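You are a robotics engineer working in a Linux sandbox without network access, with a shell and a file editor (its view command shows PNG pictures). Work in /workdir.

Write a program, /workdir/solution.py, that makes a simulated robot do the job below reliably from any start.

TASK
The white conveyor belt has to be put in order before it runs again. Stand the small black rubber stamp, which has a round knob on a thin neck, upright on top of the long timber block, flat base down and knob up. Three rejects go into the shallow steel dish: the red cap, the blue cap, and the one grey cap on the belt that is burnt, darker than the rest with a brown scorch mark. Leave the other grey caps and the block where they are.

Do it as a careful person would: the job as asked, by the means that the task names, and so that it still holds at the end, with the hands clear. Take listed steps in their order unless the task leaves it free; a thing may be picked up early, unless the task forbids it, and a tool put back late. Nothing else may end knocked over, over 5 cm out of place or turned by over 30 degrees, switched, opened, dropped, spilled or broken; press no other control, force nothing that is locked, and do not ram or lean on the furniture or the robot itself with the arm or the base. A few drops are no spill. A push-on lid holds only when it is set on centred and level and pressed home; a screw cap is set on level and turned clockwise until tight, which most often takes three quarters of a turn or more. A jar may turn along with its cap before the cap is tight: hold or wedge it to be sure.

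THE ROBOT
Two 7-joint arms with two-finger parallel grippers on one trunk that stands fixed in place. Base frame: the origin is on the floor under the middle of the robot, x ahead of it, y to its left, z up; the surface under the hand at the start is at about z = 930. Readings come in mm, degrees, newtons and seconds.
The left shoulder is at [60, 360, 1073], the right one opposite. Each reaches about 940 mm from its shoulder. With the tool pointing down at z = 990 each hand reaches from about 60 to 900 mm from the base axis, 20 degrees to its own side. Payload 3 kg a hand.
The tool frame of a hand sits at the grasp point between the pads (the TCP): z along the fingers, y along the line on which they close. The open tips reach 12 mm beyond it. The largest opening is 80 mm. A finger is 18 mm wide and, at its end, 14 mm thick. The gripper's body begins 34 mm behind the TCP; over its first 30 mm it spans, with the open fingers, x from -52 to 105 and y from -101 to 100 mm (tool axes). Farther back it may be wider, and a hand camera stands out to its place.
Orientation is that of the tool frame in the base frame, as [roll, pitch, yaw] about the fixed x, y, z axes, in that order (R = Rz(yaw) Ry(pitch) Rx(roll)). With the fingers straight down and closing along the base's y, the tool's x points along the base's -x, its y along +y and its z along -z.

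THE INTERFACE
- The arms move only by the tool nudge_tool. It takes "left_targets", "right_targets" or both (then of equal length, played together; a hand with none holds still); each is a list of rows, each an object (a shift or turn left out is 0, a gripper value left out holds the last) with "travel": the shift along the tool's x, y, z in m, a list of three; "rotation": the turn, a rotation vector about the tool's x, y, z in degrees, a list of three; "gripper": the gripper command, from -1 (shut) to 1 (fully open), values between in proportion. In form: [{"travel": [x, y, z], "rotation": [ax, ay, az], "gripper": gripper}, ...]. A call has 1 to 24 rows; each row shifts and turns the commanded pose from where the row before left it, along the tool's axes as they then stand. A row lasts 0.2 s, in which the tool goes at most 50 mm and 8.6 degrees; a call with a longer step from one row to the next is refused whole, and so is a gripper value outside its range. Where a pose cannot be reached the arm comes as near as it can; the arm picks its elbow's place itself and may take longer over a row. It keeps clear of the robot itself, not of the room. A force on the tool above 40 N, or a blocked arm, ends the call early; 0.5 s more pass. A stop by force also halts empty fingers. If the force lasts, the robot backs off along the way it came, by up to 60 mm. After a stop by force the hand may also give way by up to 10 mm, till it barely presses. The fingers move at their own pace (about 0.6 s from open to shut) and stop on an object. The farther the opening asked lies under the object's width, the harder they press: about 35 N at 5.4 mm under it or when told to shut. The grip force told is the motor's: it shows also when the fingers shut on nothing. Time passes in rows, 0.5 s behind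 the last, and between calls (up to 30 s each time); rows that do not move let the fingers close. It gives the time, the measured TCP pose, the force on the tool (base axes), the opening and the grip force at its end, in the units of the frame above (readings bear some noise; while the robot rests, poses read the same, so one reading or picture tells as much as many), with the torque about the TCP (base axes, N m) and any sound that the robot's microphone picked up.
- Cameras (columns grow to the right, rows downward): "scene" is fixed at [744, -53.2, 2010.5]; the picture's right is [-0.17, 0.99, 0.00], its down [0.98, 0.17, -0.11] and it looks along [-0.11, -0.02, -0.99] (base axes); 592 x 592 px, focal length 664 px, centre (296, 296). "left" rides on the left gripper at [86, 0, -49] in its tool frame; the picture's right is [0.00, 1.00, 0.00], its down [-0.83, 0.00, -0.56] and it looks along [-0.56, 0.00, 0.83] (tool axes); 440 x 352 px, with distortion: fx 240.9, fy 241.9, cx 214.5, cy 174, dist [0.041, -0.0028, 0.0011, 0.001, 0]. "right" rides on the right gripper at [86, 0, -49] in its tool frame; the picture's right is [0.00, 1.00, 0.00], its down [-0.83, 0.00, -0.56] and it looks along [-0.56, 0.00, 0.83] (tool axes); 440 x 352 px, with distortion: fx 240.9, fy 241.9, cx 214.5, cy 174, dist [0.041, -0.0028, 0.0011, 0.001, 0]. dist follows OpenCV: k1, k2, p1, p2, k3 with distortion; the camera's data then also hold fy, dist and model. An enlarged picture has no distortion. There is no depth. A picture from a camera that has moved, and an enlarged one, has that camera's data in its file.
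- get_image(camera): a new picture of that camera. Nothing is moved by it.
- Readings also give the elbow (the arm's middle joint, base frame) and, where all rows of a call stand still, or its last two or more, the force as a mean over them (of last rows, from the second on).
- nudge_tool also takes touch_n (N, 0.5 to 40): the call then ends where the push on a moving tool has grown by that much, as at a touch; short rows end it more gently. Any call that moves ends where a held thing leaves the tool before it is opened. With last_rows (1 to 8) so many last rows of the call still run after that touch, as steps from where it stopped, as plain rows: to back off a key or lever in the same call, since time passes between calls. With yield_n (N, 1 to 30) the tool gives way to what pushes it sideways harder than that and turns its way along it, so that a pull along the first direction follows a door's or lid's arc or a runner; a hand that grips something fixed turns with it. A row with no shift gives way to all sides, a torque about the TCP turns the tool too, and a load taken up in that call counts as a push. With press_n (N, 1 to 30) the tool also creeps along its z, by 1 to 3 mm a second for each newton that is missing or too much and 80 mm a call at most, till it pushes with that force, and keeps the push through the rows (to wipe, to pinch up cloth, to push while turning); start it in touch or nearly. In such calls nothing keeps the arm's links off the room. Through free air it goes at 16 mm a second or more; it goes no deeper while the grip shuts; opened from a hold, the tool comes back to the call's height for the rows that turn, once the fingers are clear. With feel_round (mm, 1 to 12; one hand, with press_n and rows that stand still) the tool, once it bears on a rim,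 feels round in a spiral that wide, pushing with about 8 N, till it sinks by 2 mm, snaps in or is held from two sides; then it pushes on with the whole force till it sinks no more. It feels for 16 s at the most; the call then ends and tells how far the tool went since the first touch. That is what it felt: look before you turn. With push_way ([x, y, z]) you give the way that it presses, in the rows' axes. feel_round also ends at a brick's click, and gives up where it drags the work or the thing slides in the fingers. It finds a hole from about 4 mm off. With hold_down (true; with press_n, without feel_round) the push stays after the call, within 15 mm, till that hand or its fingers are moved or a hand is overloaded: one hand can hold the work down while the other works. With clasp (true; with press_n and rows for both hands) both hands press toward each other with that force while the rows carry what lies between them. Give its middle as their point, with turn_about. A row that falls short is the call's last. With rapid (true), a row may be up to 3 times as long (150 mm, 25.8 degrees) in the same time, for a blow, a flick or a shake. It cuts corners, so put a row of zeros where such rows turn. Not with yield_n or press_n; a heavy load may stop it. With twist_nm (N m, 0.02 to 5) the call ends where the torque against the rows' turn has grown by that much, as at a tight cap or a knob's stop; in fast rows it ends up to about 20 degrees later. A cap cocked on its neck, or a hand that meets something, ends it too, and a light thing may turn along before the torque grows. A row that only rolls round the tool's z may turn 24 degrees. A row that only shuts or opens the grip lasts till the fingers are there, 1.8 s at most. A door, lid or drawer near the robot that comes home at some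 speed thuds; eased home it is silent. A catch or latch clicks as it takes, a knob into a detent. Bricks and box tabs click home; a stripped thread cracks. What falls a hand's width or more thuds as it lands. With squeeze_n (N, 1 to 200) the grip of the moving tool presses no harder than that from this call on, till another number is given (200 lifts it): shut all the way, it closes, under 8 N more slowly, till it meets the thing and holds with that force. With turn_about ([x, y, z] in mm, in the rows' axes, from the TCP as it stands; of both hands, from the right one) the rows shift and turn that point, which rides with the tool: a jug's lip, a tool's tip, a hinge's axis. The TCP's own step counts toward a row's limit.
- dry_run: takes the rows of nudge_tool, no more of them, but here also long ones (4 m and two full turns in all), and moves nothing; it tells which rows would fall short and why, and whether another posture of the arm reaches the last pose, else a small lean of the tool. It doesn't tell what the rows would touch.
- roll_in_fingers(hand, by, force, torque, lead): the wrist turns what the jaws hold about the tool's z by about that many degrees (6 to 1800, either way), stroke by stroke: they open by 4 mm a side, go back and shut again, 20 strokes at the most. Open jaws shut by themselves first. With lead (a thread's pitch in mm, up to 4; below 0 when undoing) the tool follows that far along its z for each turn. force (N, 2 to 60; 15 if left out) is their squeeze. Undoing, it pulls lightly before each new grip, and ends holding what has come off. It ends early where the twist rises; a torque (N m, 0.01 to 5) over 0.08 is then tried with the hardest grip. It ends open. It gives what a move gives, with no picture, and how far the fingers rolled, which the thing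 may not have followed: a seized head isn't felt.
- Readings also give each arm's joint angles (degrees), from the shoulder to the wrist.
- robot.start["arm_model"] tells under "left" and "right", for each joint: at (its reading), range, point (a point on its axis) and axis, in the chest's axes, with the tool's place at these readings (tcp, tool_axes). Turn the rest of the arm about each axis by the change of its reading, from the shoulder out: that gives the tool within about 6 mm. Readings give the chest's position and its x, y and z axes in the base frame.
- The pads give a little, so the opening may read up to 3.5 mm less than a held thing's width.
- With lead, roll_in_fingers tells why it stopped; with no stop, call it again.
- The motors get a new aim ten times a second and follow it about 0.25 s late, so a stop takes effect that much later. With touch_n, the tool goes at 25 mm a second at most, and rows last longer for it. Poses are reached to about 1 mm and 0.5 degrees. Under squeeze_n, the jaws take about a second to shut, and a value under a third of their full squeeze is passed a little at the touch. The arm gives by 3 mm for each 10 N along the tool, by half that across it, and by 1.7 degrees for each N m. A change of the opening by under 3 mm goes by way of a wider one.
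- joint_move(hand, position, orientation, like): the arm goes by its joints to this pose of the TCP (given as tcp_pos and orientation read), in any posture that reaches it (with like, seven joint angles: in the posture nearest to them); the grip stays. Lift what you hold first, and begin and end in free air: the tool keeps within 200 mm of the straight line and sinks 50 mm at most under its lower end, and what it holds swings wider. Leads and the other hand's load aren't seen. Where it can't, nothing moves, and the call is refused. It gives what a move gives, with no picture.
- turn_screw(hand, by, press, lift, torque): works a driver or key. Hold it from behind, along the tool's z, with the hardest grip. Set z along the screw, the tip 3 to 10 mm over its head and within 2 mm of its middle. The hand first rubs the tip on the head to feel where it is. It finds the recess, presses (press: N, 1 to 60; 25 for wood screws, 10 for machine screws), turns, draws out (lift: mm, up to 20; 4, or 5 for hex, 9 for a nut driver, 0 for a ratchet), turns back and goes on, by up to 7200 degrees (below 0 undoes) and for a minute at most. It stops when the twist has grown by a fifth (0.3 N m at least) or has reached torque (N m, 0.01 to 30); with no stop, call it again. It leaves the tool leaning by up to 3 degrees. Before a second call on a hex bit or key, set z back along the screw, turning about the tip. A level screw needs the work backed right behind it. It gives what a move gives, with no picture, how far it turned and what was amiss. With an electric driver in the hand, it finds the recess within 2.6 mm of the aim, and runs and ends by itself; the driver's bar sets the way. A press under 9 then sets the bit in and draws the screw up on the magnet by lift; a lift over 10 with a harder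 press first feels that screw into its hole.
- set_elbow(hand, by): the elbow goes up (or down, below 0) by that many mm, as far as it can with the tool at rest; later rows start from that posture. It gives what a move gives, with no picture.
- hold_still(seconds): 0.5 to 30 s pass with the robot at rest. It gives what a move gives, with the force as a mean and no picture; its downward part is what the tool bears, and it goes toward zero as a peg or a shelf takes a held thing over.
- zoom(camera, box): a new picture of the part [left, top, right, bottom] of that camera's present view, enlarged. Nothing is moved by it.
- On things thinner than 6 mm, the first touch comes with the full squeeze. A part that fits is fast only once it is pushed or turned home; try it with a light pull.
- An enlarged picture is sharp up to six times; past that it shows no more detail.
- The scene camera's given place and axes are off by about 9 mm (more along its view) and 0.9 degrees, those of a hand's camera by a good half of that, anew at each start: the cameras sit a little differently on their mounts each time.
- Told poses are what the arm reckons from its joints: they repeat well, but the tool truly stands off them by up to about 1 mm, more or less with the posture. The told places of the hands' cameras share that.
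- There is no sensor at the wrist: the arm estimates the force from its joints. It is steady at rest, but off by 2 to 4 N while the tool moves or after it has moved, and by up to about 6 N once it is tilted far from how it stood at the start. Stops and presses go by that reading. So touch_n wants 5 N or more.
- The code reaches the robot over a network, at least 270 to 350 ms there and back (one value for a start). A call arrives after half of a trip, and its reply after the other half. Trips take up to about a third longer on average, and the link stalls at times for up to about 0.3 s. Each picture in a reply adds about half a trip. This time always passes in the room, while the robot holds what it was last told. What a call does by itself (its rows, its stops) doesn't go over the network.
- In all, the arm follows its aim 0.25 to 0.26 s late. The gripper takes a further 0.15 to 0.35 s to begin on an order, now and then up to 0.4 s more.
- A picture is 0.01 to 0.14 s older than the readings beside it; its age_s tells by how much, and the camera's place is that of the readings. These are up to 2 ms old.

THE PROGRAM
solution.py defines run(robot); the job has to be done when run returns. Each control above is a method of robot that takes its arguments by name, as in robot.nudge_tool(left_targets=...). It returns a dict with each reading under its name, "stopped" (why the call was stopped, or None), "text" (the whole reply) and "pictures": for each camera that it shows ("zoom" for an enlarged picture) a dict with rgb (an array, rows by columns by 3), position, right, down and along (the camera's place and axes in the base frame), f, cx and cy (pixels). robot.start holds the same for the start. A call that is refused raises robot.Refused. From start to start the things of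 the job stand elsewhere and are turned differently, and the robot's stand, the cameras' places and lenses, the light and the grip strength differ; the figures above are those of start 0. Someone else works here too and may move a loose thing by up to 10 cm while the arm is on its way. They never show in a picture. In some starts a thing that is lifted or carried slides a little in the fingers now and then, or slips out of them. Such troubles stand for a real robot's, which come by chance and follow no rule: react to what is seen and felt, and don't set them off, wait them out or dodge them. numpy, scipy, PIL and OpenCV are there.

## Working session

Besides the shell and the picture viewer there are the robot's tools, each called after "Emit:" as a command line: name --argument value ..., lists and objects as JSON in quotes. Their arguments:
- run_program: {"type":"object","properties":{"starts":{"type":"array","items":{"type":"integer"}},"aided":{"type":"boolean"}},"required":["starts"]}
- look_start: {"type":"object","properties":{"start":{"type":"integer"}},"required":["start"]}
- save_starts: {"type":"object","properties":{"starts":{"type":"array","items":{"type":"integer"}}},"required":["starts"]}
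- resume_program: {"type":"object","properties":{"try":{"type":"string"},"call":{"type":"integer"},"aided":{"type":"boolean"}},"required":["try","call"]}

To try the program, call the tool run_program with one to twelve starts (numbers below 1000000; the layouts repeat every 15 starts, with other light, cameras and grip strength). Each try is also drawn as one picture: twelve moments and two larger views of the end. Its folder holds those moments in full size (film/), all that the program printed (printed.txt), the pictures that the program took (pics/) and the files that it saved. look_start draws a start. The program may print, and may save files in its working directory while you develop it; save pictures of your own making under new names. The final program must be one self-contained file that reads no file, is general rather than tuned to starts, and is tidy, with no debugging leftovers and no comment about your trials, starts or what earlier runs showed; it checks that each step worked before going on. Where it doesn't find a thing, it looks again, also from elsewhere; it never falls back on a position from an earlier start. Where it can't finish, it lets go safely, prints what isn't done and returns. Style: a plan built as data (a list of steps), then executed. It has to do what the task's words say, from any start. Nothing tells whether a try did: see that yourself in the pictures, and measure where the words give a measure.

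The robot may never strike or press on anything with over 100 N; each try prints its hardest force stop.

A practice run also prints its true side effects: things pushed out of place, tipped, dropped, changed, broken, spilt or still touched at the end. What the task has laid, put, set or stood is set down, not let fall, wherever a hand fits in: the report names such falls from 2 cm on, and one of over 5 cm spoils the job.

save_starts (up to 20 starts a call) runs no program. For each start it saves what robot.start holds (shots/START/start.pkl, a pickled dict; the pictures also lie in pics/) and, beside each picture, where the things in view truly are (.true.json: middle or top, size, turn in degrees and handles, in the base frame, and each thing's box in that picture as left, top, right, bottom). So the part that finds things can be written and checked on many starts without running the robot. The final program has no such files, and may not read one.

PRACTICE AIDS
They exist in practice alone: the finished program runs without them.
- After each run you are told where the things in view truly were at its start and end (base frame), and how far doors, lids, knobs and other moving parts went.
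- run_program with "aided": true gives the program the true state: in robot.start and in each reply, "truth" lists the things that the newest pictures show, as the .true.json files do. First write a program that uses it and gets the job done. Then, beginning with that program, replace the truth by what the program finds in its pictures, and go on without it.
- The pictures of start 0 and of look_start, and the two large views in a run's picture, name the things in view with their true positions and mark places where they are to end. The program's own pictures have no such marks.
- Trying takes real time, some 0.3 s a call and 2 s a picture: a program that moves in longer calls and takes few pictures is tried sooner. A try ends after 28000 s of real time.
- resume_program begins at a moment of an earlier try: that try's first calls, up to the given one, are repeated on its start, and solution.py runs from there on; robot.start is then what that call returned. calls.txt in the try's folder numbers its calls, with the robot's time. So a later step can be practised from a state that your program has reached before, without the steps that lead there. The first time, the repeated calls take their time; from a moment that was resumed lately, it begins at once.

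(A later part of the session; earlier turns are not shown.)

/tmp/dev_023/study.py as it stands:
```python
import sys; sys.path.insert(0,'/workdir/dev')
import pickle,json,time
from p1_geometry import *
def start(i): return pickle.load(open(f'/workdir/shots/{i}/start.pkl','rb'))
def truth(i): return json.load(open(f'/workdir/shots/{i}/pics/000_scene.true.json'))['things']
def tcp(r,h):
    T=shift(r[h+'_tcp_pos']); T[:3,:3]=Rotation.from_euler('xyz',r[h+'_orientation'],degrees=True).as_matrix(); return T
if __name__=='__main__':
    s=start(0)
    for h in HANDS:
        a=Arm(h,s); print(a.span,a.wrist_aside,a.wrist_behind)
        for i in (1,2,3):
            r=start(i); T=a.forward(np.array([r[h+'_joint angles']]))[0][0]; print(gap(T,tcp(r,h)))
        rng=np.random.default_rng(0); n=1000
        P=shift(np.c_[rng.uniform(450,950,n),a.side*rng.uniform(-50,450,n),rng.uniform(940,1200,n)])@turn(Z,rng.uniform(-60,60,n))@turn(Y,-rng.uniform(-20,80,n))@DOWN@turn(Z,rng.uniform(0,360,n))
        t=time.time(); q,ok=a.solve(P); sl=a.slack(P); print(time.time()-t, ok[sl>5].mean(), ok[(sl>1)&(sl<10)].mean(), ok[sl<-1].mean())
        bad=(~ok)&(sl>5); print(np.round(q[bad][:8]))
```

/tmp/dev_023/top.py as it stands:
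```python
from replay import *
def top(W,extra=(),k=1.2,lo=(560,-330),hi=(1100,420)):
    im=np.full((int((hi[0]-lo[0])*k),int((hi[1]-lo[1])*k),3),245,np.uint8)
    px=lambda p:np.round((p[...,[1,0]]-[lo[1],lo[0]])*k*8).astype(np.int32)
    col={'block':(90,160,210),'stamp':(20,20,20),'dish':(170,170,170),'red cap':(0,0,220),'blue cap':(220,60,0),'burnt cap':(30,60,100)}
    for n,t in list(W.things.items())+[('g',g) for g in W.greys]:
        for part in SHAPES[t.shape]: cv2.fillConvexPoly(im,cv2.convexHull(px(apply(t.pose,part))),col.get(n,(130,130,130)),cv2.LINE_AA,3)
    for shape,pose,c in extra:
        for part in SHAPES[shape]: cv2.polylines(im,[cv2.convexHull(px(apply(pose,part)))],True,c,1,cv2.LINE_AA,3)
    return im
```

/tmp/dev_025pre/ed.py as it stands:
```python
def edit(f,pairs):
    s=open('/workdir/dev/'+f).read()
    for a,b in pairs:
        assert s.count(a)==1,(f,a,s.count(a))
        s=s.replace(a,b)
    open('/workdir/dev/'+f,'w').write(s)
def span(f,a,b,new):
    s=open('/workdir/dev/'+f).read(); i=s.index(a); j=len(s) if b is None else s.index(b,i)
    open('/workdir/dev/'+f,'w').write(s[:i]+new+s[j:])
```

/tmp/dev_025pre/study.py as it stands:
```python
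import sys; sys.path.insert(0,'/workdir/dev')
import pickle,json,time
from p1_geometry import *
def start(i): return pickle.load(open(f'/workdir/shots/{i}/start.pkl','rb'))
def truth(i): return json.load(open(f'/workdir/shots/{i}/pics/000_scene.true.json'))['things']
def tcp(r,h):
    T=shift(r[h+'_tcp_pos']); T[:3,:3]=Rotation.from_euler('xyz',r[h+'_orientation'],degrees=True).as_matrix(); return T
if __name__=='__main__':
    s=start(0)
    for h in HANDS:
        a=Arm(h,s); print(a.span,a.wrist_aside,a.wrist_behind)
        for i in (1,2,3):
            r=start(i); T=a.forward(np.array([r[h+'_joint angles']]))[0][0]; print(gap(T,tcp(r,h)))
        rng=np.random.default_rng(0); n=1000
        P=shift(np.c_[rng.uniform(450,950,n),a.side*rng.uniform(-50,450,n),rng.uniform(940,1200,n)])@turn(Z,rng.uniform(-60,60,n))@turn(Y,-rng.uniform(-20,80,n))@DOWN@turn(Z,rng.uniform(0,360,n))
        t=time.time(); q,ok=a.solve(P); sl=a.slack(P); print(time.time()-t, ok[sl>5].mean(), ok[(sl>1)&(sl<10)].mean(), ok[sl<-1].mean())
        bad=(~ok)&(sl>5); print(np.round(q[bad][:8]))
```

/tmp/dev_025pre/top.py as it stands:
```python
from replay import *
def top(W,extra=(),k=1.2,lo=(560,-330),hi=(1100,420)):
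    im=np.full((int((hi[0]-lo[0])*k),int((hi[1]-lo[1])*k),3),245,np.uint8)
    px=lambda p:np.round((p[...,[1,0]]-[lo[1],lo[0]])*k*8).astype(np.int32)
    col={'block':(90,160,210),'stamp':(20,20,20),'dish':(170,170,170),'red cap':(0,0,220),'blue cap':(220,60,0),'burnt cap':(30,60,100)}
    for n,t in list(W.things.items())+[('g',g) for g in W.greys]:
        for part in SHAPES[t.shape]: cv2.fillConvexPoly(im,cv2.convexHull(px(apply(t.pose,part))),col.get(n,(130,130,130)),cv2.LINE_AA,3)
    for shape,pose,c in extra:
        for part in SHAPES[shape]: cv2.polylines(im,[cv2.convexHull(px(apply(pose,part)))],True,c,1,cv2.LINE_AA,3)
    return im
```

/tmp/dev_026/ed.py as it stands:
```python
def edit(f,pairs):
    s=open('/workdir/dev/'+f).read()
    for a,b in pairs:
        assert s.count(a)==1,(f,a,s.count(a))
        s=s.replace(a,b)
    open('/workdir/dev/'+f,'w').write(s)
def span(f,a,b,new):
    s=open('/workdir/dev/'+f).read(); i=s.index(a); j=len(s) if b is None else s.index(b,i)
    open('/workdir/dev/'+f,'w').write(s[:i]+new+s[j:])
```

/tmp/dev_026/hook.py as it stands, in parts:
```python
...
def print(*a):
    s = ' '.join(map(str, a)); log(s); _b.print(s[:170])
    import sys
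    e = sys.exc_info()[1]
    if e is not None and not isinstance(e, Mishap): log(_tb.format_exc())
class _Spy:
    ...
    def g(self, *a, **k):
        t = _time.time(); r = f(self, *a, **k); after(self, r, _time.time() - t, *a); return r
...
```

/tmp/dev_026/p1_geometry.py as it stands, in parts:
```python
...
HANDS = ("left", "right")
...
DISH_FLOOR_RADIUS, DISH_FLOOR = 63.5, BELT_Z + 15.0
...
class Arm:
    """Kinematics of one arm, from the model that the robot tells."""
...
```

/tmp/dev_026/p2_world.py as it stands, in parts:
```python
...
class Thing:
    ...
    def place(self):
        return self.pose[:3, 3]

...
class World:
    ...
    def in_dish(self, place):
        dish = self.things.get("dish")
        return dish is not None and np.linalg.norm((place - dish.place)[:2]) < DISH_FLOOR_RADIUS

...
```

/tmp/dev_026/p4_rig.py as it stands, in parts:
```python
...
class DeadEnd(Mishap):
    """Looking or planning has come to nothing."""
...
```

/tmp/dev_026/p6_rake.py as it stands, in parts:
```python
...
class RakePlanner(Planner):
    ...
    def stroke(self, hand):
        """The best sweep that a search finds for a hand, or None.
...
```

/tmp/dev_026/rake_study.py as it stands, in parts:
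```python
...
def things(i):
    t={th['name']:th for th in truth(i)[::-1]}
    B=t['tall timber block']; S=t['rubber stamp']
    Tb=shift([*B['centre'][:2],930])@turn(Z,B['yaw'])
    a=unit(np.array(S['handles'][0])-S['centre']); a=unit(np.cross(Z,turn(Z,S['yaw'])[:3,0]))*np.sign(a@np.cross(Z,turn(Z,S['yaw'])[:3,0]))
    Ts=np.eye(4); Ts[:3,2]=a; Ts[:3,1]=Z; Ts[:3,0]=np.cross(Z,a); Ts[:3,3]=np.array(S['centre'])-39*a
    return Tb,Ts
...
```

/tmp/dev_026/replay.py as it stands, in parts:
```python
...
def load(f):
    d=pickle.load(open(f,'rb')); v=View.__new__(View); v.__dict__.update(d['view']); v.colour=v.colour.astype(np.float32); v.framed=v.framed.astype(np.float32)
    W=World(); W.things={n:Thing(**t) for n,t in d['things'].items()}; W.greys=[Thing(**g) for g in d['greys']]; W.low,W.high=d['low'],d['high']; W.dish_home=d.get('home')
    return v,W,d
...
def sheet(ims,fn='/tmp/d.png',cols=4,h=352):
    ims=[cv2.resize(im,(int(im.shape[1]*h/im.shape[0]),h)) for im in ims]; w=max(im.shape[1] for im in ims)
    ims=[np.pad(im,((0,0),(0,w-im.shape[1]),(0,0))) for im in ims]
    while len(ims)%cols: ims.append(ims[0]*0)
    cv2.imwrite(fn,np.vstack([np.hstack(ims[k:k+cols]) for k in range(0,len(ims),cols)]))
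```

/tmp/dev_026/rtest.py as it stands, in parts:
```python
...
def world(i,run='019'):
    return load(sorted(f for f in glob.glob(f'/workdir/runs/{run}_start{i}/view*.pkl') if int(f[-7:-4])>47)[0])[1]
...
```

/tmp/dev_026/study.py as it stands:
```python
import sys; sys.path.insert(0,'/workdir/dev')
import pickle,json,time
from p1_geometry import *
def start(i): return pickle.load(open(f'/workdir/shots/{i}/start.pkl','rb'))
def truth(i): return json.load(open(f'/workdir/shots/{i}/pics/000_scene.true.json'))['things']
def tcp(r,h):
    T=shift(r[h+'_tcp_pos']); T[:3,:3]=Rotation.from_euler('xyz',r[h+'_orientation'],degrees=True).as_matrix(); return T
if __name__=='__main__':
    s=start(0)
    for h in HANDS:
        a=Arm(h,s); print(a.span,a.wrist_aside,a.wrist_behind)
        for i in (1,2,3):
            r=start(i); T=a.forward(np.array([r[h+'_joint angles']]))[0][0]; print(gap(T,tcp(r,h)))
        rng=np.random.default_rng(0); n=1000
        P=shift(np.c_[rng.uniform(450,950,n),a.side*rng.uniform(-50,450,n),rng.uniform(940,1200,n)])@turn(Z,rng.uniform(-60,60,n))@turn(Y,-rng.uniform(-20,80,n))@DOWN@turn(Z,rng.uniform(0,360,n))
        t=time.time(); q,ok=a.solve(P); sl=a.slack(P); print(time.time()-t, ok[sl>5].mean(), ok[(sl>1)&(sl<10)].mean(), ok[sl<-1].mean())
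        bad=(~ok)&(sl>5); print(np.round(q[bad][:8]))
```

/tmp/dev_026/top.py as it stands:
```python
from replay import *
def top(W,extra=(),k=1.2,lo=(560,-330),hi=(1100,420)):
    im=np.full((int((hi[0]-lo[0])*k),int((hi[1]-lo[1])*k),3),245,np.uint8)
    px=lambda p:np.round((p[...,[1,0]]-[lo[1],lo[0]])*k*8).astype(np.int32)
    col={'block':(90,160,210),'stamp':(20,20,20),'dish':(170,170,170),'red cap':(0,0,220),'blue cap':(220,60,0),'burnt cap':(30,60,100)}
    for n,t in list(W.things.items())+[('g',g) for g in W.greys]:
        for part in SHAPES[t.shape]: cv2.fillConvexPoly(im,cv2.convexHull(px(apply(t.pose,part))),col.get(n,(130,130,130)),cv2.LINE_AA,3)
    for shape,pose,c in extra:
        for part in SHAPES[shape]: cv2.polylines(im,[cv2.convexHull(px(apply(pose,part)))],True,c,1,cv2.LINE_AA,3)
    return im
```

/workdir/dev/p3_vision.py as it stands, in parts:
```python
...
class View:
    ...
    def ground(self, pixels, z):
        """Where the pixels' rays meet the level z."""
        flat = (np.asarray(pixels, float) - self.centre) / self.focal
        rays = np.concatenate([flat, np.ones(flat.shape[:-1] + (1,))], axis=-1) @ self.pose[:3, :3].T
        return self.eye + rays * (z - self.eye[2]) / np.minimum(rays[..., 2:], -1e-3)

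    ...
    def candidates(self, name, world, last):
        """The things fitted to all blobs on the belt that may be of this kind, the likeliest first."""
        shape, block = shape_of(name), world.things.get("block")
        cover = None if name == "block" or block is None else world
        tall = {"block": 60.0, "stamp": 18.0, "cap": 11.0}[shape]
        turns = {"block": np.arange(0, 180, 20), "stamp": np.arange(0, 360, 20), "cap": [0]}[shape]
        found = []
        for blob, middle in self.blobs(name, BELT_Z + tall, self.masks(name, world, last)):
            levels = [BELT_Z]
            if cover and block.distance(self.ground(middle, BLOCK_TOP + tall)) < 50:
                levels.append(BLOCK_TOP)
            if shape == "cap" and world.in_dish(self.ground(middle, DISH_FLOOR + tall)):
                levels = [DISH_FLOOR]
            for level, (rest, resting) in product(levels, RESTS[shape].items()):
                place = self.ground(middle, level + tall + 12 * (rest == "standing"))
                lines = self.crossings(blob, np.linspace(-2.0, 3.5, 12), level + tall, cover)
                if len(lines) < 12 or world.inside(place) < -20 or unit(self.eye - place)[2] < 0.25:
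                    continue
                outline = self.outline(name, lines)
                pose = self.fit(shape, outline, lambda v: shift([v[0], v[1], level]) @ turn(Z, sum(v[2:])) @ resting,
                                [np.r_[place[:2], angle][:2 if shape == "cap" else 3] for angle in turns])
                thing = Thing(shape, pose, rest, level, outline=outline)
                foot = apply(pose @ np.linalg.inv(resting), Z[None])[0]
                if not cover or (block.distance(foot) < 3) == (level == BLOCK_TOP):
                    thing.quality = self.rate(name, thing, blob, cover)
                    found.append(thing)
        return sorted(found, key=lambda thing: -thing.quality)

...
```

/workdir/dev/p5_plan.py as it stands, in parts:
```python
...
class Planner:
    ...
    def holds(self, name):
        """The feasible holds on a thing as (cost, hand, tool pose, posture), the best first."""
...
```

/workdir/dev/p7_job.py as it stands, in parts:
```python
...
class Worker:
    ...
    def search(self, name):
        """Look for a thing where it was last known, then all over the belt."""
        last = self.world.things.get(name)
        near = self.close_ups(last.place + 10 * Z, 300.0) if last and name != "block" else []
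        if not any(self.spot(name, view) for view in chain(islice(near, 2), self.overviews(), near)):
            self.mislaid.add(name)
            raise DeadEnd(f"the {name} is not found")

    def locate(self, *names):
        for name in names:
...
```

```bash
cd /workdir/dev; cat > /tmp/e.py <<'EOF'
from ed import edit,span
edit('p3_vision.py',[('if shape == "cap" and world.in_dish(self.ground(middle, DISH_FLOOR + tall)):','if world.in_dish(self.ground(middle, DISH_FLOOR + tall)):')])
edit('p7_job.py',[('''            self.mislaid.add(name)
            raise DeadEnd(f"the {name} is not found")''','''            self.mislaid.add(name)
            if name == "stamp":
                self.world.things.pop(name, None)
            raise DeadEnd(f"the {name} is not found")''')])
EOF
./py /tmp/e.py; grep -v "spot .* -$" ../runs/026_start163/log.txt | cut -c1-150 | sed -n 1,60p; echo; grep -v "spot .* -$" ../runs/026_start160/log.txt | cut -c1-150 | sed -n 1,90p
```

```text
47:   spot burnt cap scene [ 768 -135  941] flat 0.88
47: stroke left way [-13. 290.] cost 1.2 slack 12 skip 68 [ 93 291 216  71  72   5 246 -28   9 -10] 76s
47: stroke left way [ -2. 243.] cost 1.4 slack 10 skip 48 [ 91 243 187  54  55  10 222   0   9   0] 63s
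47: stroke right way [-24. 152.] cost 8.2 slack 51 skip 88 [-261  154 -184   67   52   12   99   25    2    6] 57s
47: take dish left home 1.0
53:   spot dish left [ 513 -181  930] flat 0.80 yaw 0
57:   held 4.0
63:   rake {'touch_n': 12} False [0.5 0.1] [0.0, 0.3, -3.1]
72:   rake {'touch_n': 12.0} False [0.9 0.3] [-1.6, 0.0, 0.1]
73:   let go dish [0.  0.7 2.9] 3.6
81:   spot block scene [786  72 930] flat 1.00
81:   spot stamp scene [889 341 945] lyin 0.97
81:   spot dish scene [ 513 -180  930] flat 0.80 yaw 0
81:   spot red cap scene [654 -61 941] flat 1.00
81:   spot blue cap scene [600 198 941] flat 1.00
81:   spot burnt cap scene [ 769 -135  941] flat 0.95
81: take stamp left belt 3.1
87:   spot stamp left [889 340 945] lyin 0.86
91:   held 28.4
98:   let go stamp [-0.3  0.2  2.3] 28.4
102:   spot stamp left [569  49 945] lyin 0.78
102: take stamp left block 0.7
108:   spot stamp left [569  49 945] lyin 0.86
112:   held 28.4
116: Trying to stand the stamp on the block: the left hand has lost what it held
125:   spot stamp left [711  10 930] stan 0.99
125: take stamp right block 0.1
136:   spot stamp right [711  11 930] stan 0.99
136: take stamp right block 0.1
139:   spot stamp right [711  11 930] stan 0.99
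139: take stamp right block 0.1
142:   spot stamp right [711  11 930] stan 1.00
146:   held 28.8
149: Trying to stand the stamp on the block: the right hand has lost what it held
174:   spot stamp scene [703   7 945] lyin 0.99
174: take stamp left block 4.1
197:   spot stamp left [702   7 945] lyin 0.93
205:   held 28.4
212:   let go stamp [0.3 0.8 0.8] 28.4
221:   spot stamp left [ 786   71 1020] stan 0.99
221: take red cap left dish 0.7
229:   spot red cap left [655 -60 941] flat 1.00
233:   held 38.2
237:   spot dish left [ 513 -180  930] flat 0.80 yaw 0
240:   let go red cap [ 0.   0.2 -1.8] 37.8
244:   spot red cap left [ 545 -181  956] flat 1.00
244: take blue cap left dish 0.7
249:   spot blue cap left [601 197 941] flat 1.00
253:   held 39.2
259:   spot dish left [ 513 -180  930] flat 0.80 yaw 0
262:   let go blue cap [-0.2 -0.2 -1.1] 39.2
266:   spot blue cap left [ 496 -152  956] flat 1.00
266: take burnt cap right dish 2.2
274:   spot burnt cap right [ 767 -133  941] flat 0.72
278:   held 35.6
284:   spot dish right [ 513 -180  930] flat 0.80 yaw 0
287:   let go burnt cap [-1.1  0.2  0.1] 35.6
291:   spot burnt cap right [ 490 -204  956] flat 0.56
295:   spot dish scene [ 512 -180  930] flat 0.75 yaw 0
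296:   spot stamp scene [ 789   72 1020] stan 0.94

49:   spot burnt cap scene [ 819 -234  941] flat 0.87
49: stroke left way [-117. -202.] cost 15.8 slack 2 skip 78 [240 233 136  92  56  15  97  32   2 -10] 90s
49: stroke left way [-127. -213.] cost 15.4 slack 2 skip 88 [239 248 131  88  53  15  98  25   2  -8] 60s
49: stroke right None None 70s
49: take burnt cap right belt 0.4
54:   spot burnt cap right [ 817 -234  941] flat 0.76
58:   held 35.2
62:   let go burnt cap [-0.2 -0.3  0.5] 35.0
66:   spot burnt cap right [624   4 941] flat 0.94
66: take dish left home 4.7
74:   spot dish left [ 620 -223  930] flat 0.80 yaw 0
77: Trying to stand the stamp on the block: the fingers shut to 0 mm on the dish
87:   spot dish right [ 682 -198  930] flat 0.58 yaw 0
87: stroke left way [-116. -189.] cost 16.4 slack 2 skip 88 [239 222 132  88  58  15  96  27   3   0] 56s
87: stroke left way [-126. -211.] cost 15.4 slack 2 skip 88 [239 246 131  88  52  15  98  25   2 -10] 27s
87: stroke right None None 27s
87: take dish left home 3.1
95:   spot dish left [ 682 -195  930] flat 0.71 yaw 0
99:   held 4.9
101: Trying to stand the stamp on the block: the left hand has lost what it held
111:   spot dish right [ 734 -176  930] flat 0.77 yaw 22
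111: stroke left way [-121. -206.] cost 15.6 slack 1 skip 78 [240 239 132  88  55  15  97  27   2  -2] 21s
111: stroke left way [-110. -196.] cost 16.2 slack 2 skip 78 [241 224 137  93  55  14  98  32   3   0] 22s
111: stroke right None None 22s
111: take dish left home 2.7
119:   spot dish left [ 736 -174  930] flat 0.71 yaw 22
123:   held 4.1
127:   rake {'touch_n': 12} False [1.4 0.6] [0.3, 0.7, 0.5]
135:   rake {'touch_n': 12.0} False [1.3 0.3] [0.9, 0.5, -4.0]
136:   let go dish [-0.2  0.6  8.6] 3.2
143:   spot block scene [923 114 930] flat 1.00
143:   spot stamp scene [972 -45 945] lyin 0.93
143:   spot dish scene [ 702 -177  930] flat 0.77 yaw 0
143:   spot red cap scene [630  97 941] flat 1.00
143:   spot blue cap scene [603 352 941] flat 1.00
143:   spot burnt cap scene [625   6 941] flat 0.83
143: stroke right way [ -0. -50.] cost 19.2 slack 7 skip 48 [ -90   50 -220   78  100    5   94   31    9  -10] 23s
143: stroke right way [  0. -50.] cost 19.5 slack 9 skip 38 [ -90   50 -225   69  100   10   95   16    8    9] 20s
143: stroke left None None 22s
143: take dish right home 1.1
148:   spot dish right [ 702 -177  930] flat 0.77 yaw 0
152:   held 4.4
157:   rake {'touch_n': 12} False [3.2 0.6] [1.9, -1.6, 3.6]
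165:   rake {'touch_n': 12.0} True [8.1 1. ] [-2.5, -2.8, 1.4]
166:   let go dish [-0.3 -0.7 17.2] 2.6
173:   spot block scene [917 117 930] flat 1.00
173:   spot stamp scene [988 -72 945] lyin 0.94
173:   spot dish scene [ 646 -184  930] flat 0.74 yaw 0
173:   spot red cap scene [630  97 941] flat 1.00
173:   spot blue cap scene [603 352 941] flat 1.00
173:   spot burnt cap scene [625   6 941] flat 0.83
173: stroke right way [ 11. -51.] cost 24.9 slack 18 skip 38 [ -78   52 -228   67  100   11   89   22    9   10] 21s
173: stroke right way [ 13. -48.] cost 24.5 slack 10 skip 38 [ -75   50 -241   52  100    5   83   31    9   10] 20s
173: stroke left None None 19s
173: take dish right home 0.9
179:   spot dish right [ 646 -184  930] flat 0.74 yaw 0
183:   held 3.6
187:   rake {'touch_n': 12} False [1.2 0.5] [-3.0, 1.5, 0.5]
194:   rake {'touch_n': 12.0} False [0.7 0.2] [-1.0, -0.9, -2.6]
195:   let go dish [-0.4  0.   6.8] 2.7
203:   spot block scene [917 117 930] flat 1.00
203:   spot stamp scene [1000  -86  945] lyin 0.87
203:   spot dish scene [ 669 -194  930] flat 0.77 yaw 0
203:   spot red cap scene [630  97 941] flat 1.00
203:   spot blue cap scene [603 352 941] flat 1.00
203:   spot burnt cap scene [625   6 941] flat 0.83
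203: stroke right way [-17.  47.] cost 25.1 slack 13 skip 38 [-250   50 -234  100   16   15   89   31    9    9] 22s
203: stroke right way [-20.  46.] cost 25.0 slack 10 skip 38 [-247   50 -234  100   15   14   90   31    9   10] 20s
203: stroke left None None 20s
203: take dish right home 1.8
209:   spot dish right [ 669 -194  930] flat 0.77 yaw 0
213:   held 2.6
217:   rake {'touch_n': 12} False [0.4 0.1] [-2.3, 0.2, 0.9]
223: Trying to stand the stamp on the block: the right hand has lost what it held
231:   spot block scene [917 117 930] flat 1.00
235:   spot stamp right [983 -53 945] lyin 0.89
240:   spot dish right [ 771 -175  930] flat 0.73 yaw -1
240: stroke right None None 19s
240: stroke right None None 18s
240: stroke left way [-66. -91.] cost 13.9 slack 2 skip 48 [234 113 192  95  98   9 242 -24   2  -5] 24s
240: take dish left home 2.0
248:   spot dish left [ 771 -175  930] flat 0.73 yaw -1
252:   held 4.8
256: Trying to stand the stamp on the block: the left hand has lost what it held
266:   spot dish right [ 792 -132  930] flat 0.64 yaw -23
266: stroke right way [  5. -50.] cost 21.9 slack 4 skip 38 [ -85   50 -225   56   85   15  121  -21    3   10] 17s
266: stroke right None None 19s
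266: stroke left way [-68. -92.] cost 13.8 slack 3 skip 38 [234 114 193  97 100  10 242 -26   2  -6] 19s
266: take dish left home 2.2
275:   spot dish left [ 792 -132  930] flat 0.64 yaw -23
```

```bash
cd /workdir/dev; grep -v "spot .* -$" ../runs/026_start160/log.txt | cut -c1-150 | sed -n 91,125p; cat > v_tmp.py <<'EOF'
from top import *
import study,sys,re
ims=[]
for run in sorted(glob.glob('/workdir/runs/02[3-6]_start*')):
    s=int(run.split('start')[1]); seen=[]
    for f in sorted(glob.glob(run+'/stroke*.pkl')):
        d=pickle.load(open(f,'rb')); fs=[g for g in sorted(glob.glob(run+'/view*.pkl')) if int(g[-7:-4])<=d['n0']]
        v,W,_=load(fs[-1]); W.things['stamp']=Thing(**d['things']['stamp'])
        P=RakePlanner({h:Arm(h,study.start(s%15)) for h in HANDS},W)
        H=P.holds('stamp'); print(run[-12:],d['n0'],W.things['stamp'].place.round(),[(round(float(c),1),h) for c,h,*_ in H[:2]])
        if s==160: ims.append(top(W,lo=(560,-400),hi=(1200,420),k=0.8))
sheet(ims,cols=3,h=500)
EOF
OMP_NUM_THREADS=1 ./py v_tmp.py
```

```text
279:   held 2.6
286:   rake {'touch_n': 12} False [0.7 0.6] [2.5, -0.1, 0.7]
295:   rake {'touch_n': 12.0} False [3.  0.5] [-3.3, 1.0, 3.3]
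296:   let go dish [-1.3 -0.9 11.2] 2.4
303:   spot block scene [917 117 930] flat 1.00
303:   spot stamp scene [ 951 -129  945] lyin 0.91
303:   spot dish scene [ 680 -207  930] flat 0.74 yaw -10
303:   spot red cap scene [630  97 941] flat 1.00
303:   spot blue cap scene [603 352 941] flat 1.00
303:   spot burnt cap scene [625   6 941] flat 0.84
303: stroke right way [-145.   52.] cost 3.2 slack 33 skip 38 [-200  154 -220  100   35   14  110   36    9   -9] 17s
303: stroke right way [-163.   59.] cost 3.4 slack 42 skip 38 [-200  173 -220  100   34   15  110   31    9    8] 16s
303: stroke left way [-104.  -56.] cost 12.8 slack 2 skip 48 [208 119 213 100  99  11 261 -21   2  -6] 19s
303: take dish right home 2.0
308:   spot dish right [ 680 -207  930] flat 0.74 yaw -10
312:   held 3.6
316:   rake {'touch_n': 12} False [0.2 0.3] [-3.4, 1.9, -0.5]
325:   rake {'touch_n': 12.0} False [0.5 0.4] [-1.9, -0.2, -0.5]
326:   let go dish [ 0.1 -1.   8.2] 2.6
333:   spot block scene [917 117 930] flat 1.00
333:   spot stamp scene [823 -73 945] lyin 0.99
333:   spot dish scene [ 676 -199  930] flat 0.77 yaw -10
333:   spot red cap scene [630  97 941] flat 1.00
333:   spot blue cap scene [603 352 941] flat 1.00
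333:   spot burnt cap scene [624   6 941] flat 0.83
333: take stamp right belt 10.6
338:   spot stamp right [822 -73 945] lyin 0.89
342:   held 28.7
349:   let go stamp [0.4 0.4 1.9] 28.6
353:   spot stamp right [520 102 945] lyin 0.97
353: take stamp left block 0.2
362:   spot stamp left [521 104 945] lyin 0.98
366:   held 28.9
373:   let go stamp [ 0.3  0.  -3. ] 28.9
382:   spot stamp left [ 917  117 1020] stan 0.95
/023_start31 78 [961. 130. 945.] []
/023_start35 57 [959. 165. 945.] []
/023_start40 77 [970.  81. 945.] []
/023_start40 144 [ 942. -110.  945.] []
/023_start43 57 [844.  74. 945.] []
/023_start43 96 [841. 295. 945.] [(4.3, 'left'), (7.3, 'left')]
/023_start43 148 [810. 313. 945.] [(3.2, 'left'), (3.8, 'left')]
/023_start46 77 [961. 131. 945.] []
/023_start46 104 [957. 130. 945.] []
/023_start46 141 [908. -23. 945.] []
/023_start46 172 [872.  23. 945.] []
/023_start50 57 [958. 166. 945.] []
/023_start80 55 [959. 164. 945.] []
/023_start80 79 [959. 164. 945.] []
/023_start80 135 [959. 164. 945.] []
/023_start85 77 [970.  82. 945.] []
024_start106 76 [961. 129. 945.] []
024_start110 57 [958. 165. 945.] []
024_start115 76 [971.  82. 945.] []
024_start115 100 [971.  82. 945.] []
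024_start115 140 [ 905. -148.  945.] []
024_start118 77 [845.  74. 945.] []
024_start130 74 [970.  82. 945.] []
/024_start91 77 [961. 128. 945.] []
/024_start91 103 [961. 129. 945.] []
/024_start91 127 [961. 129. 945.] []
/024_start91 175 [927. -11. 945.] []
/024_start91 204 [866.  52. 945.] []
025_start136 76 [961. 130. 945.] []
025_start137 95 [871. -83. 945.] []
025_start140 93 [958. 166. 945.] []
025_start140 147 [965. -13. 945.] []
025_start140 196 [965. -13. 945.] []
025_start145 75 [970.  81. 945.] []
025_start145 102 [969. -74. 945.] []
025_start145 130 [ 993. -158.  945.] []
025_start146 95 [ 940. -195.  945.] []
025_start148 56 [843.  74. 945.] []
025_start148 96 [834. 312. 945.] [(4.1, 'left'), (4.1, 'left')]
025_start148 152 [793. 324. 945.] [(3.0, 'left'), (3.2, 'left')]
026_start151 77 [960. 131. 945.] []
026_start155 55 [959. 166. 945.] []
026_start155 79 [959. 166. 945.] []
026_start160 99 [970.  82. 945.] []
026_start160 123 [970.  82. 945.] []
026_start160 152 [972. -45. 945.] []
026_start160 183 [988. -72. 945.] []
026_start160 213 [1000.  -86.  945.] []
026_start160 252 [983. -53. 945.] []
026_start160 279 [983. -53. 945.] []
026_start160 312 [ 951. -129.  945.] []
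026_start163 57 [844.  73. 945.] []
```

View /tmp/d.png

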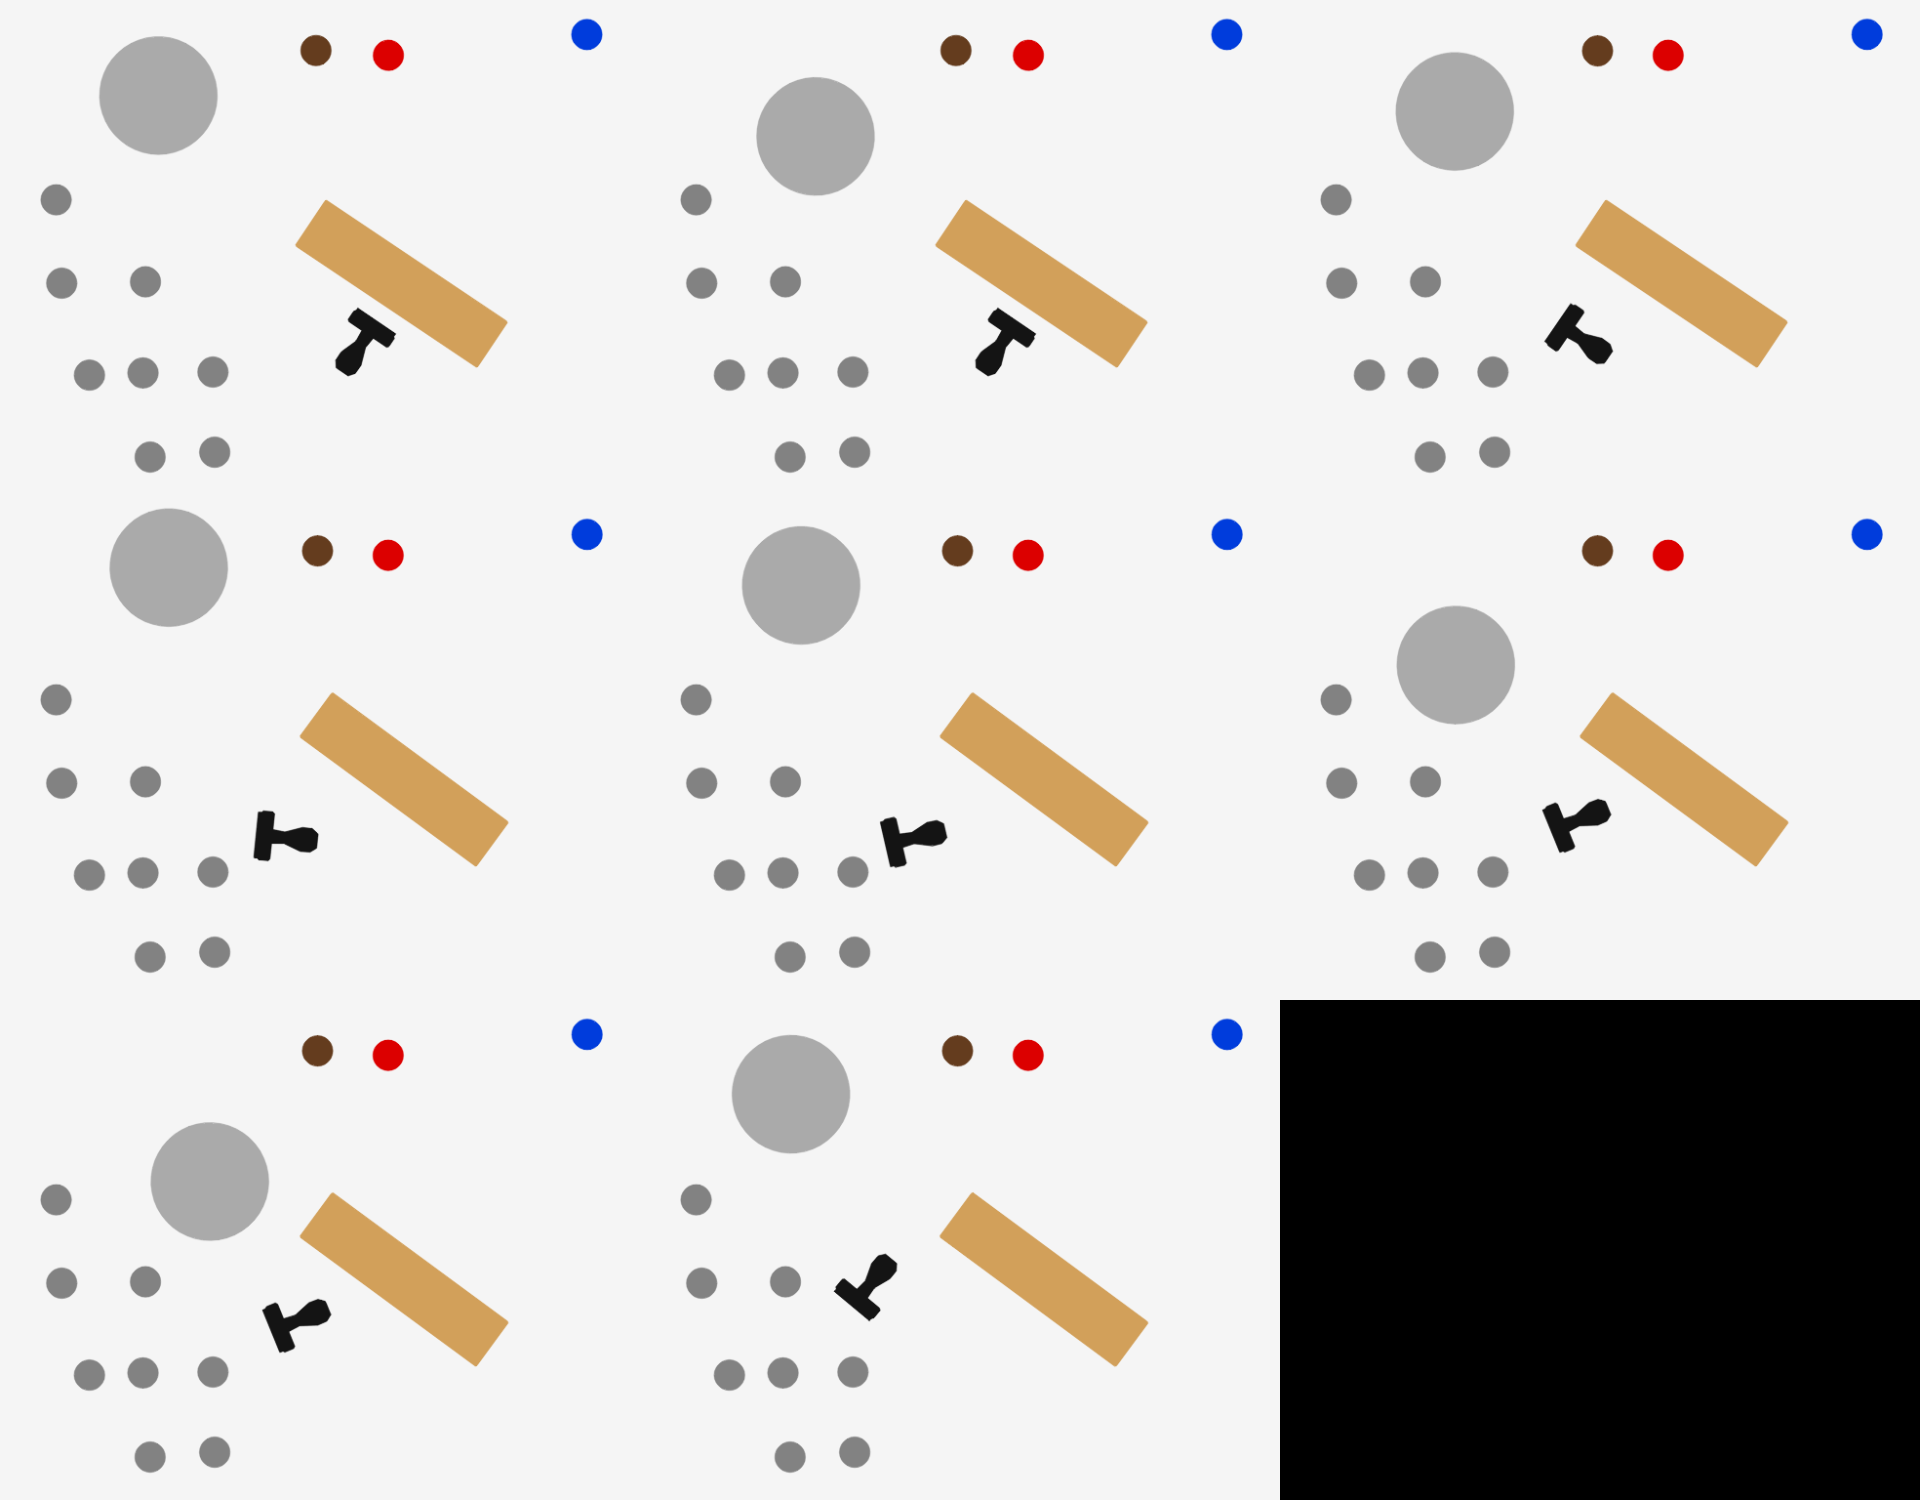

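```bash
cd /workdir/dev; cat > v_tmp.py <<'EOF'
from top import *
import study,sys,re
for spec in sys.argv[1:]:
    r,s,n=spec.split(':'); run='/workdir/runs/%s_start%s'%(r,s); s=int(s)
    d=pickle.load(open(run+'/stroke%03d.pkl'%int(n),'rb')); fs=[g for g in sorted(glob.glob(run+'/view*.pkl')) if int(g[-7:-4])<=d['n0']]
    v,W,_=load(fs[-1]); W.things['stamp']=Thing(**d['things']['stamp'])
    P=RakePlanner({h:Arm(h,study.start(s%15)) for h in HANDS},W); P.chance=np.random.default_rng(5)
    for h in ('left','left','left','left','right','right'):
        k=P.stroke(h); print(spec,h,k and ('way %s cost %.1f'%(k.way[:2].round(),k.cost),np.round(P.last[0]*[1,1,1,1,100,1,1,1,1,10]).astype(int)),flush=True)
EOF
OMP_NUM_THREADS=1 ./py v_tmp.py 026:160:152 026:160:183 > /tmp/g1.txt & OMP_NUM_THREADS=1 ./py v_tmp.py 025:145:102 026:160:213 > /tmp/g2.txt; wait; cat /tmp/g1.txt /tmp/g2.txt
```

```text
026:160:152 left ('way [-22. -45.] cost 19.3', array([244,  50, 118,  87, 100,   6,  97,  35,   6,  -1]))
026:160:152 left ('way [-22. -45.] cost 19.4', array([244,  50, 117,  87, 100,   7,  97,  33,   6,  -7]))
026:160:152 left ('way [-18. -47.] cost 19.0', array([249,  50, 121,  82, 100,   5,  98,  31,   3,  -3]))
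026:160:152 left ('way [-14. -48.] cost 19.2', array([254,  50, 123,  85, 100,   5,  97,  33,   6,  -9]))
026:160:152 right ('way [ -1. -50.] cost 19.6', array([ -91,   50, -221,   79,  100,    5,   92,   33,    3,   -9]))
026:160:152 right ('way [ -1. -51.] cost 19.4', array([ -91,   51, -222,   70,  100,   10,   96,   14,    9,    3]))
026:160:183 left None
026:160:183 left None
026:160:183 left None
026:160:183 left None
026:160:183 right None
026:160:183 right ('way [ 16. -47.] cost 29.7', array([-71,  50, -72,  80, 100,   5, 197,  34,   9,   8]))
025:145:102 left ('way [-20. -54.] cost 22.0', array([250,  57, 114,  82, 100,   5,  96,  32,   2,   0]))
025:145:102 left ('way [-16. -47.] cost 22.0', array([251,  50, 115,  82, 100,   5,  97,  31,   2,  -4]))
025:145:102 left None
025:145:102 left ('way [-16. -47.] cost 22.0', array([252,  50, 115,  83, 100,   5,  98,  30,   2,   0]))
025:145:102 right None
025:145:102 right None
026:160:213 left None
026:160:213 left None
026:160:213 left None
026:160:213 left None
026:160:213 right ('way [-24.  44.] cost 24.9', array([-242,   50, -235,  100,   12,   14,   89,   31,    9,   10]))
026:160:213 right ('way [-21.  46.] cost 26.9', array([-246,   50, -240,  100,   10,   13,   82,   36,    2,    0]))
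```

```bash
cd /workdir/dev; cat pred.py; cat stest.py; for r in 023 024 025 026; do OMP_NUM_THREADS=1 ./py pred.py $r 2>&1 | cut -c1-220; done
```

```text
from top import *
import p6_rake,re,sys
start=pickle.load(open(glob.glob('/workdir/shots/*/start.pkl')[0],'rb'))
arms={h:Arm(h,start) for h in HANDS}
ims=[]
for f in sorted(glob.glob('/workdir/runs/%s_start*/stroke*.pkl'%sys.argv[1])):
    d=pickle.load(open(f,'rb')); folder=f.rsplit('/',1)[0]
    vs=[(int(g[-7:-4]),g) for g in glob.glob(folder+'/view???.pkl')]
    later=sorted(v for v in vs if v[0]>d['n1'])
    v,W,_=load(later[0][1]); W.things={n:Thing(**t) for n,t in d['things'].items()}
    act=None
    for n,g in later[:4]:
        v2,W2,_=load(g); s=v2.find('stamp',W2)
        if s: act=s[0]; break
    pl=RakePlanner(arms,W); dish=(d['start']@d['hold'])[None]
    tilt=np.degrees(np.arccos(dish[:,2,2])); dish=shift(dish[:,:3,3])@turn(Z,bearing(dish[:,:3,2]))@turn(Y,tilt); height=np.array([apply(dish[0],np.vstack(SHAPES['dish']))[:,2].min()-BELT_Z])
    im=top(W,[('dish',dish[0],(0,140,0)),('dish',shift(d['way'])@dish[0],(0,140,0))]+([('stamp',act.pose,(0,0,255))] if act else []),k=0.8,lo=(650,-260),hi=(1150,330))
    out=[]
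    for bt,c in ((26,(255,0,0)),(20,(200,0,200))):
        p6_rake.BLADE_TOP=bt
        ext,_=blades(tilt,height); after=pl.trails(dish,planar(d['way'])[None],ext)[-1][:,0]
        for a in after:
            px=np.round(np.column_stack([a.imag+260,a.real-650])*0.8).astype(np.int32)
            cv2.line(im,tuple(px[4]),tuple(px[8]),c,1); cv2.line(im,tuple(px[6]),tuple(px[-1]),c,1)
        if act: out.append(np.abs(after[:,6]-planar(apply(act.pose,np.array([[0,0,10.]])))[0]).round())
    cv2.putText(im,f[18:-4]+' t%.0f h%.0f'%(tilt[0],height[0]),(3,14),0,0.5,(0,0,0)); ims.append(im); print(f[18:-4],d['n1']-d['n0'],out)
sheet(ims,cols=4,h=330)
from rtest import *
ims=[]
for spec in sys.argv[2:]:
    run,i,k=spec.split(':'); i=int(i); folder=f'/workdir/runs/{run}_start{i}'
    d=pickle.load(open(sorted(glob.glob(folder+'/stroke*.pkl'))[int(k)],'rb'))
    W=load([f for f in sorted(glob.glob(folder+'/view???.pkl')) if int(f[-7:-4])<d['n0']][-1])[1]; W.things={n:Thing(**t) for n,t in d['things'].items()}
    P=RakePlanner({h:Arm(h,start(i%15)) for h in HANDS},W); P.chance=np.random.default_rng(int(time.time()*1000))
    for k in range(4):
        t=time.time(); near,far=sorted(HANDS,key=lambda h:np.linalg.norm(W.things['stamp'].place-P.arms[h].shoulder)); opts=[]
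        for h in (near,near,far):
            s=P.stroke(h)
            if s: opts.append((s.cost,s,P.last[0]))
        kw=dict(k=0.8,lo=(680,-330),hi=(1130,350))
        if not opts: print(spec,'none'); ims.append(top(W,**kw)); break
        c,s,n=min(opts,key=lambda o:o[0]); p,D=after(P,n); D_,T,w,e=P.laid_out(n[None]); room=np.abs(P.trails(D_,w,e)[...,None]-planar(np.array([g.place for g in W.greys]))).min()-30; rr=grazing_distance(W.greys,carry(D_,skin_balls('dish')),w)[0]
        im=top(W,[('dish',D,(0,160,0)),('dish',shift(s.way)@D,(0,160,0)),('stamp',p[0],(0,0,255)),('stamp',p[1],(255,0,255)),('stamp',p[2],(255,0,0))],**kw); cv2.putText(im,'%s #%d %s'%(spec,k,s.hand),(3,14),0,0.5,(0,0,0)); ims.append(im)
        W.things['stamp'].pose=p[P.chance.integers(3)]; keep=dict(W.things); [W.things.pop(n,None) for n in ('dish',*REJECTS)]; h=P.holds('stamp'); W.things.update(keep)
        print(spec,k,s.hand[0],[round(float(o[0]),1) for o in opts],'room %.0f rim %.0f skip %.0f sl %.1f'%(room,rr,s.skip,P.arms[s.hand].slack(s.start)),np.round(n*[1,1,1,1,100,1,1,1,1,10]).astype(int),'hold',h and (round(float(h[0][0]),1),h[0][1][0]),'%.0fs'%(time.time()-t),flush=True)
        if h: break
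sheet(ims,sys.argv[1],cols=4,h=300)
start31/stroke078 10 [array([71., 21., 21.]), array([114.,  79.,  44.])]
start35/stroke057 10 [array([34., 34., 34.]), array([24., 32., 32.])]
start40/stroke077 10 [array([17., 50., 50.]), array([64., 57., 30.])]
start40/stroke144 6 [array([171., 153., 152.]), array([161., 104., 142.])]
start43/stroke057 11 [array([29., 31., 25.]), array([ 35., 104.,  30.])]
start43/stroke096 17 [array([6., 6., 5.]), array([6., 6., 5.])]
start43/stroke148 11 [array([12.,  7., 14.]), array([12.,  7., 14.])]
start46/stroke077 3 [array([207., 211., 215.]), array([109., 112., 146.])]
start46/stroke104 10 [array([84., 78., 83.]), array([26., 26., 54.])]
start46/stroke141 9 [array([143., 126., 121.]), array([131.,  72.,  72.])]
start46/stroke172 9 [array([20., 19., 20.]), array([20., 19., 21.])]
start50/stroke057 10 [array([31., 48., 44.]), array([18., 22., 26.])]
start80/stroke055 2 []
start80/stroke079 2 [array([327., 326., 320.]), array([315., 315., 316.])]
start80/stroke135 12 [array([22., 39., 39.]), array([89., 15., 15.])]
start85/stroke077 10 [array([100.,  64.,  60.]), array([169., 164., 137.])]
start106/stroke076 8 [array([9., 6., 5.]), array([129., 121., 105.])]
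start110/stroke057 9 [array([42., 42., 65.]), array([34., 34., 39.])]
start115/stroke076 2 [array([18.,  8., 11.]), array([116., 111.,  95.])]
start115/stroke100 8 [array([58., 60., 47.]), array([219., 217., 207.])]
start115/stroke140 9 [array([11., 12., 11.]), array([11., 11., 10.])]
start118/stroke077 9 [array([44., 54., 32.]), array([ 49., 118.,  48.])]
start130/stroke074 8 [array([89., 75., 72.]), array([189., 179., 164.])]
start91/stroke077 6 [array([182., 261., 261.]), array([145., 180., 220.])]
start91/stroke103 2 [array([104., 110., 111.]), array([19., 16., 39.])]
start91/stroke127 8 [array([ 95., 106., 106.]), array([19., 16., 29.])]
start91/stroke175 8 [array([140., 142., 141.]), array([142., 131., 120.])]
start91/stroke204 8 [array([36., 36., 36.]), array([41., 43., 47.])]
start136/stroke076 8 [array([32., 17., 17.]), array([140., 133., 117.])]
start137/stroke095 9 [array([12., 12., 12.]), array([7., 7., 7.])]
start140/stroke093 10 [array([198., 198., 198.]), array([103., 191., 190.])]
start140/stroke147 4 []
start140/stroke196 10 [array([19., 25., 26.]), array([23., 17., 26.])]
start145/stroke075 8 [array([ 85., 101., 105.]), array([32., 25., 20.])]
start145/stroke102 8 [array([20., 27., 12.]), array([30., 33., 25.])]
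start145/stroke130 8 [array([76., 21., 76.]), array([71., 27., 37.])]
start146/stroke095 9 [array([54., 30., 53.]), array([54., 86., 88.])]
start148/stroke056 9 [array([26., 22., 20.]), array([ 30., 109.,  22.])]
start148/stroke096 11 [array([8., 8., 8.]), array([8., 8., 8.])]
start148/stroke152 10 [array([4., 6., 3.]), array([ 7., 12., 10.])]
start151/stroke077 8 [array([92., 88., 90.]), array([191., 190., 126.])]
start155/stroke055 2 [array([51., 51., 51.]), array([75., 47., 47.])]
start155/stroke079 10 [array([49., 49., 49.]), array([46., 45., 45.])]
start160/stroke099 2 [array([ 89., 107., 107.]), array([20., 17., 30.])]
start160/stroke123 8 [array([ 73.,  99., 101.]), array([21., 17., 26.])]
start160/stroke152 9 [array([5., 5., 1.]), array([6., 5., 1.])]
start160/stroke183 8 [array([3., 4., 6.]), array([2., 1., 2.])]
start160/stroke213 8 [array([3., 2., 3.]), array([0., 1., 2.])]
start160/stroke252 4 [array([ 77.,  69., 103.]), array([54., 48., 50.])]
start160/stroke279 11 [array([13., 22., 24.]), array([43., 55., 45.])]
start160/stroke312 8 [array([36.,  4., 27.]), array([27.,  7., 11.])]
start163/stroke057 10 [array([80., 77., 74.]), array([78., 93., 74.])]
```

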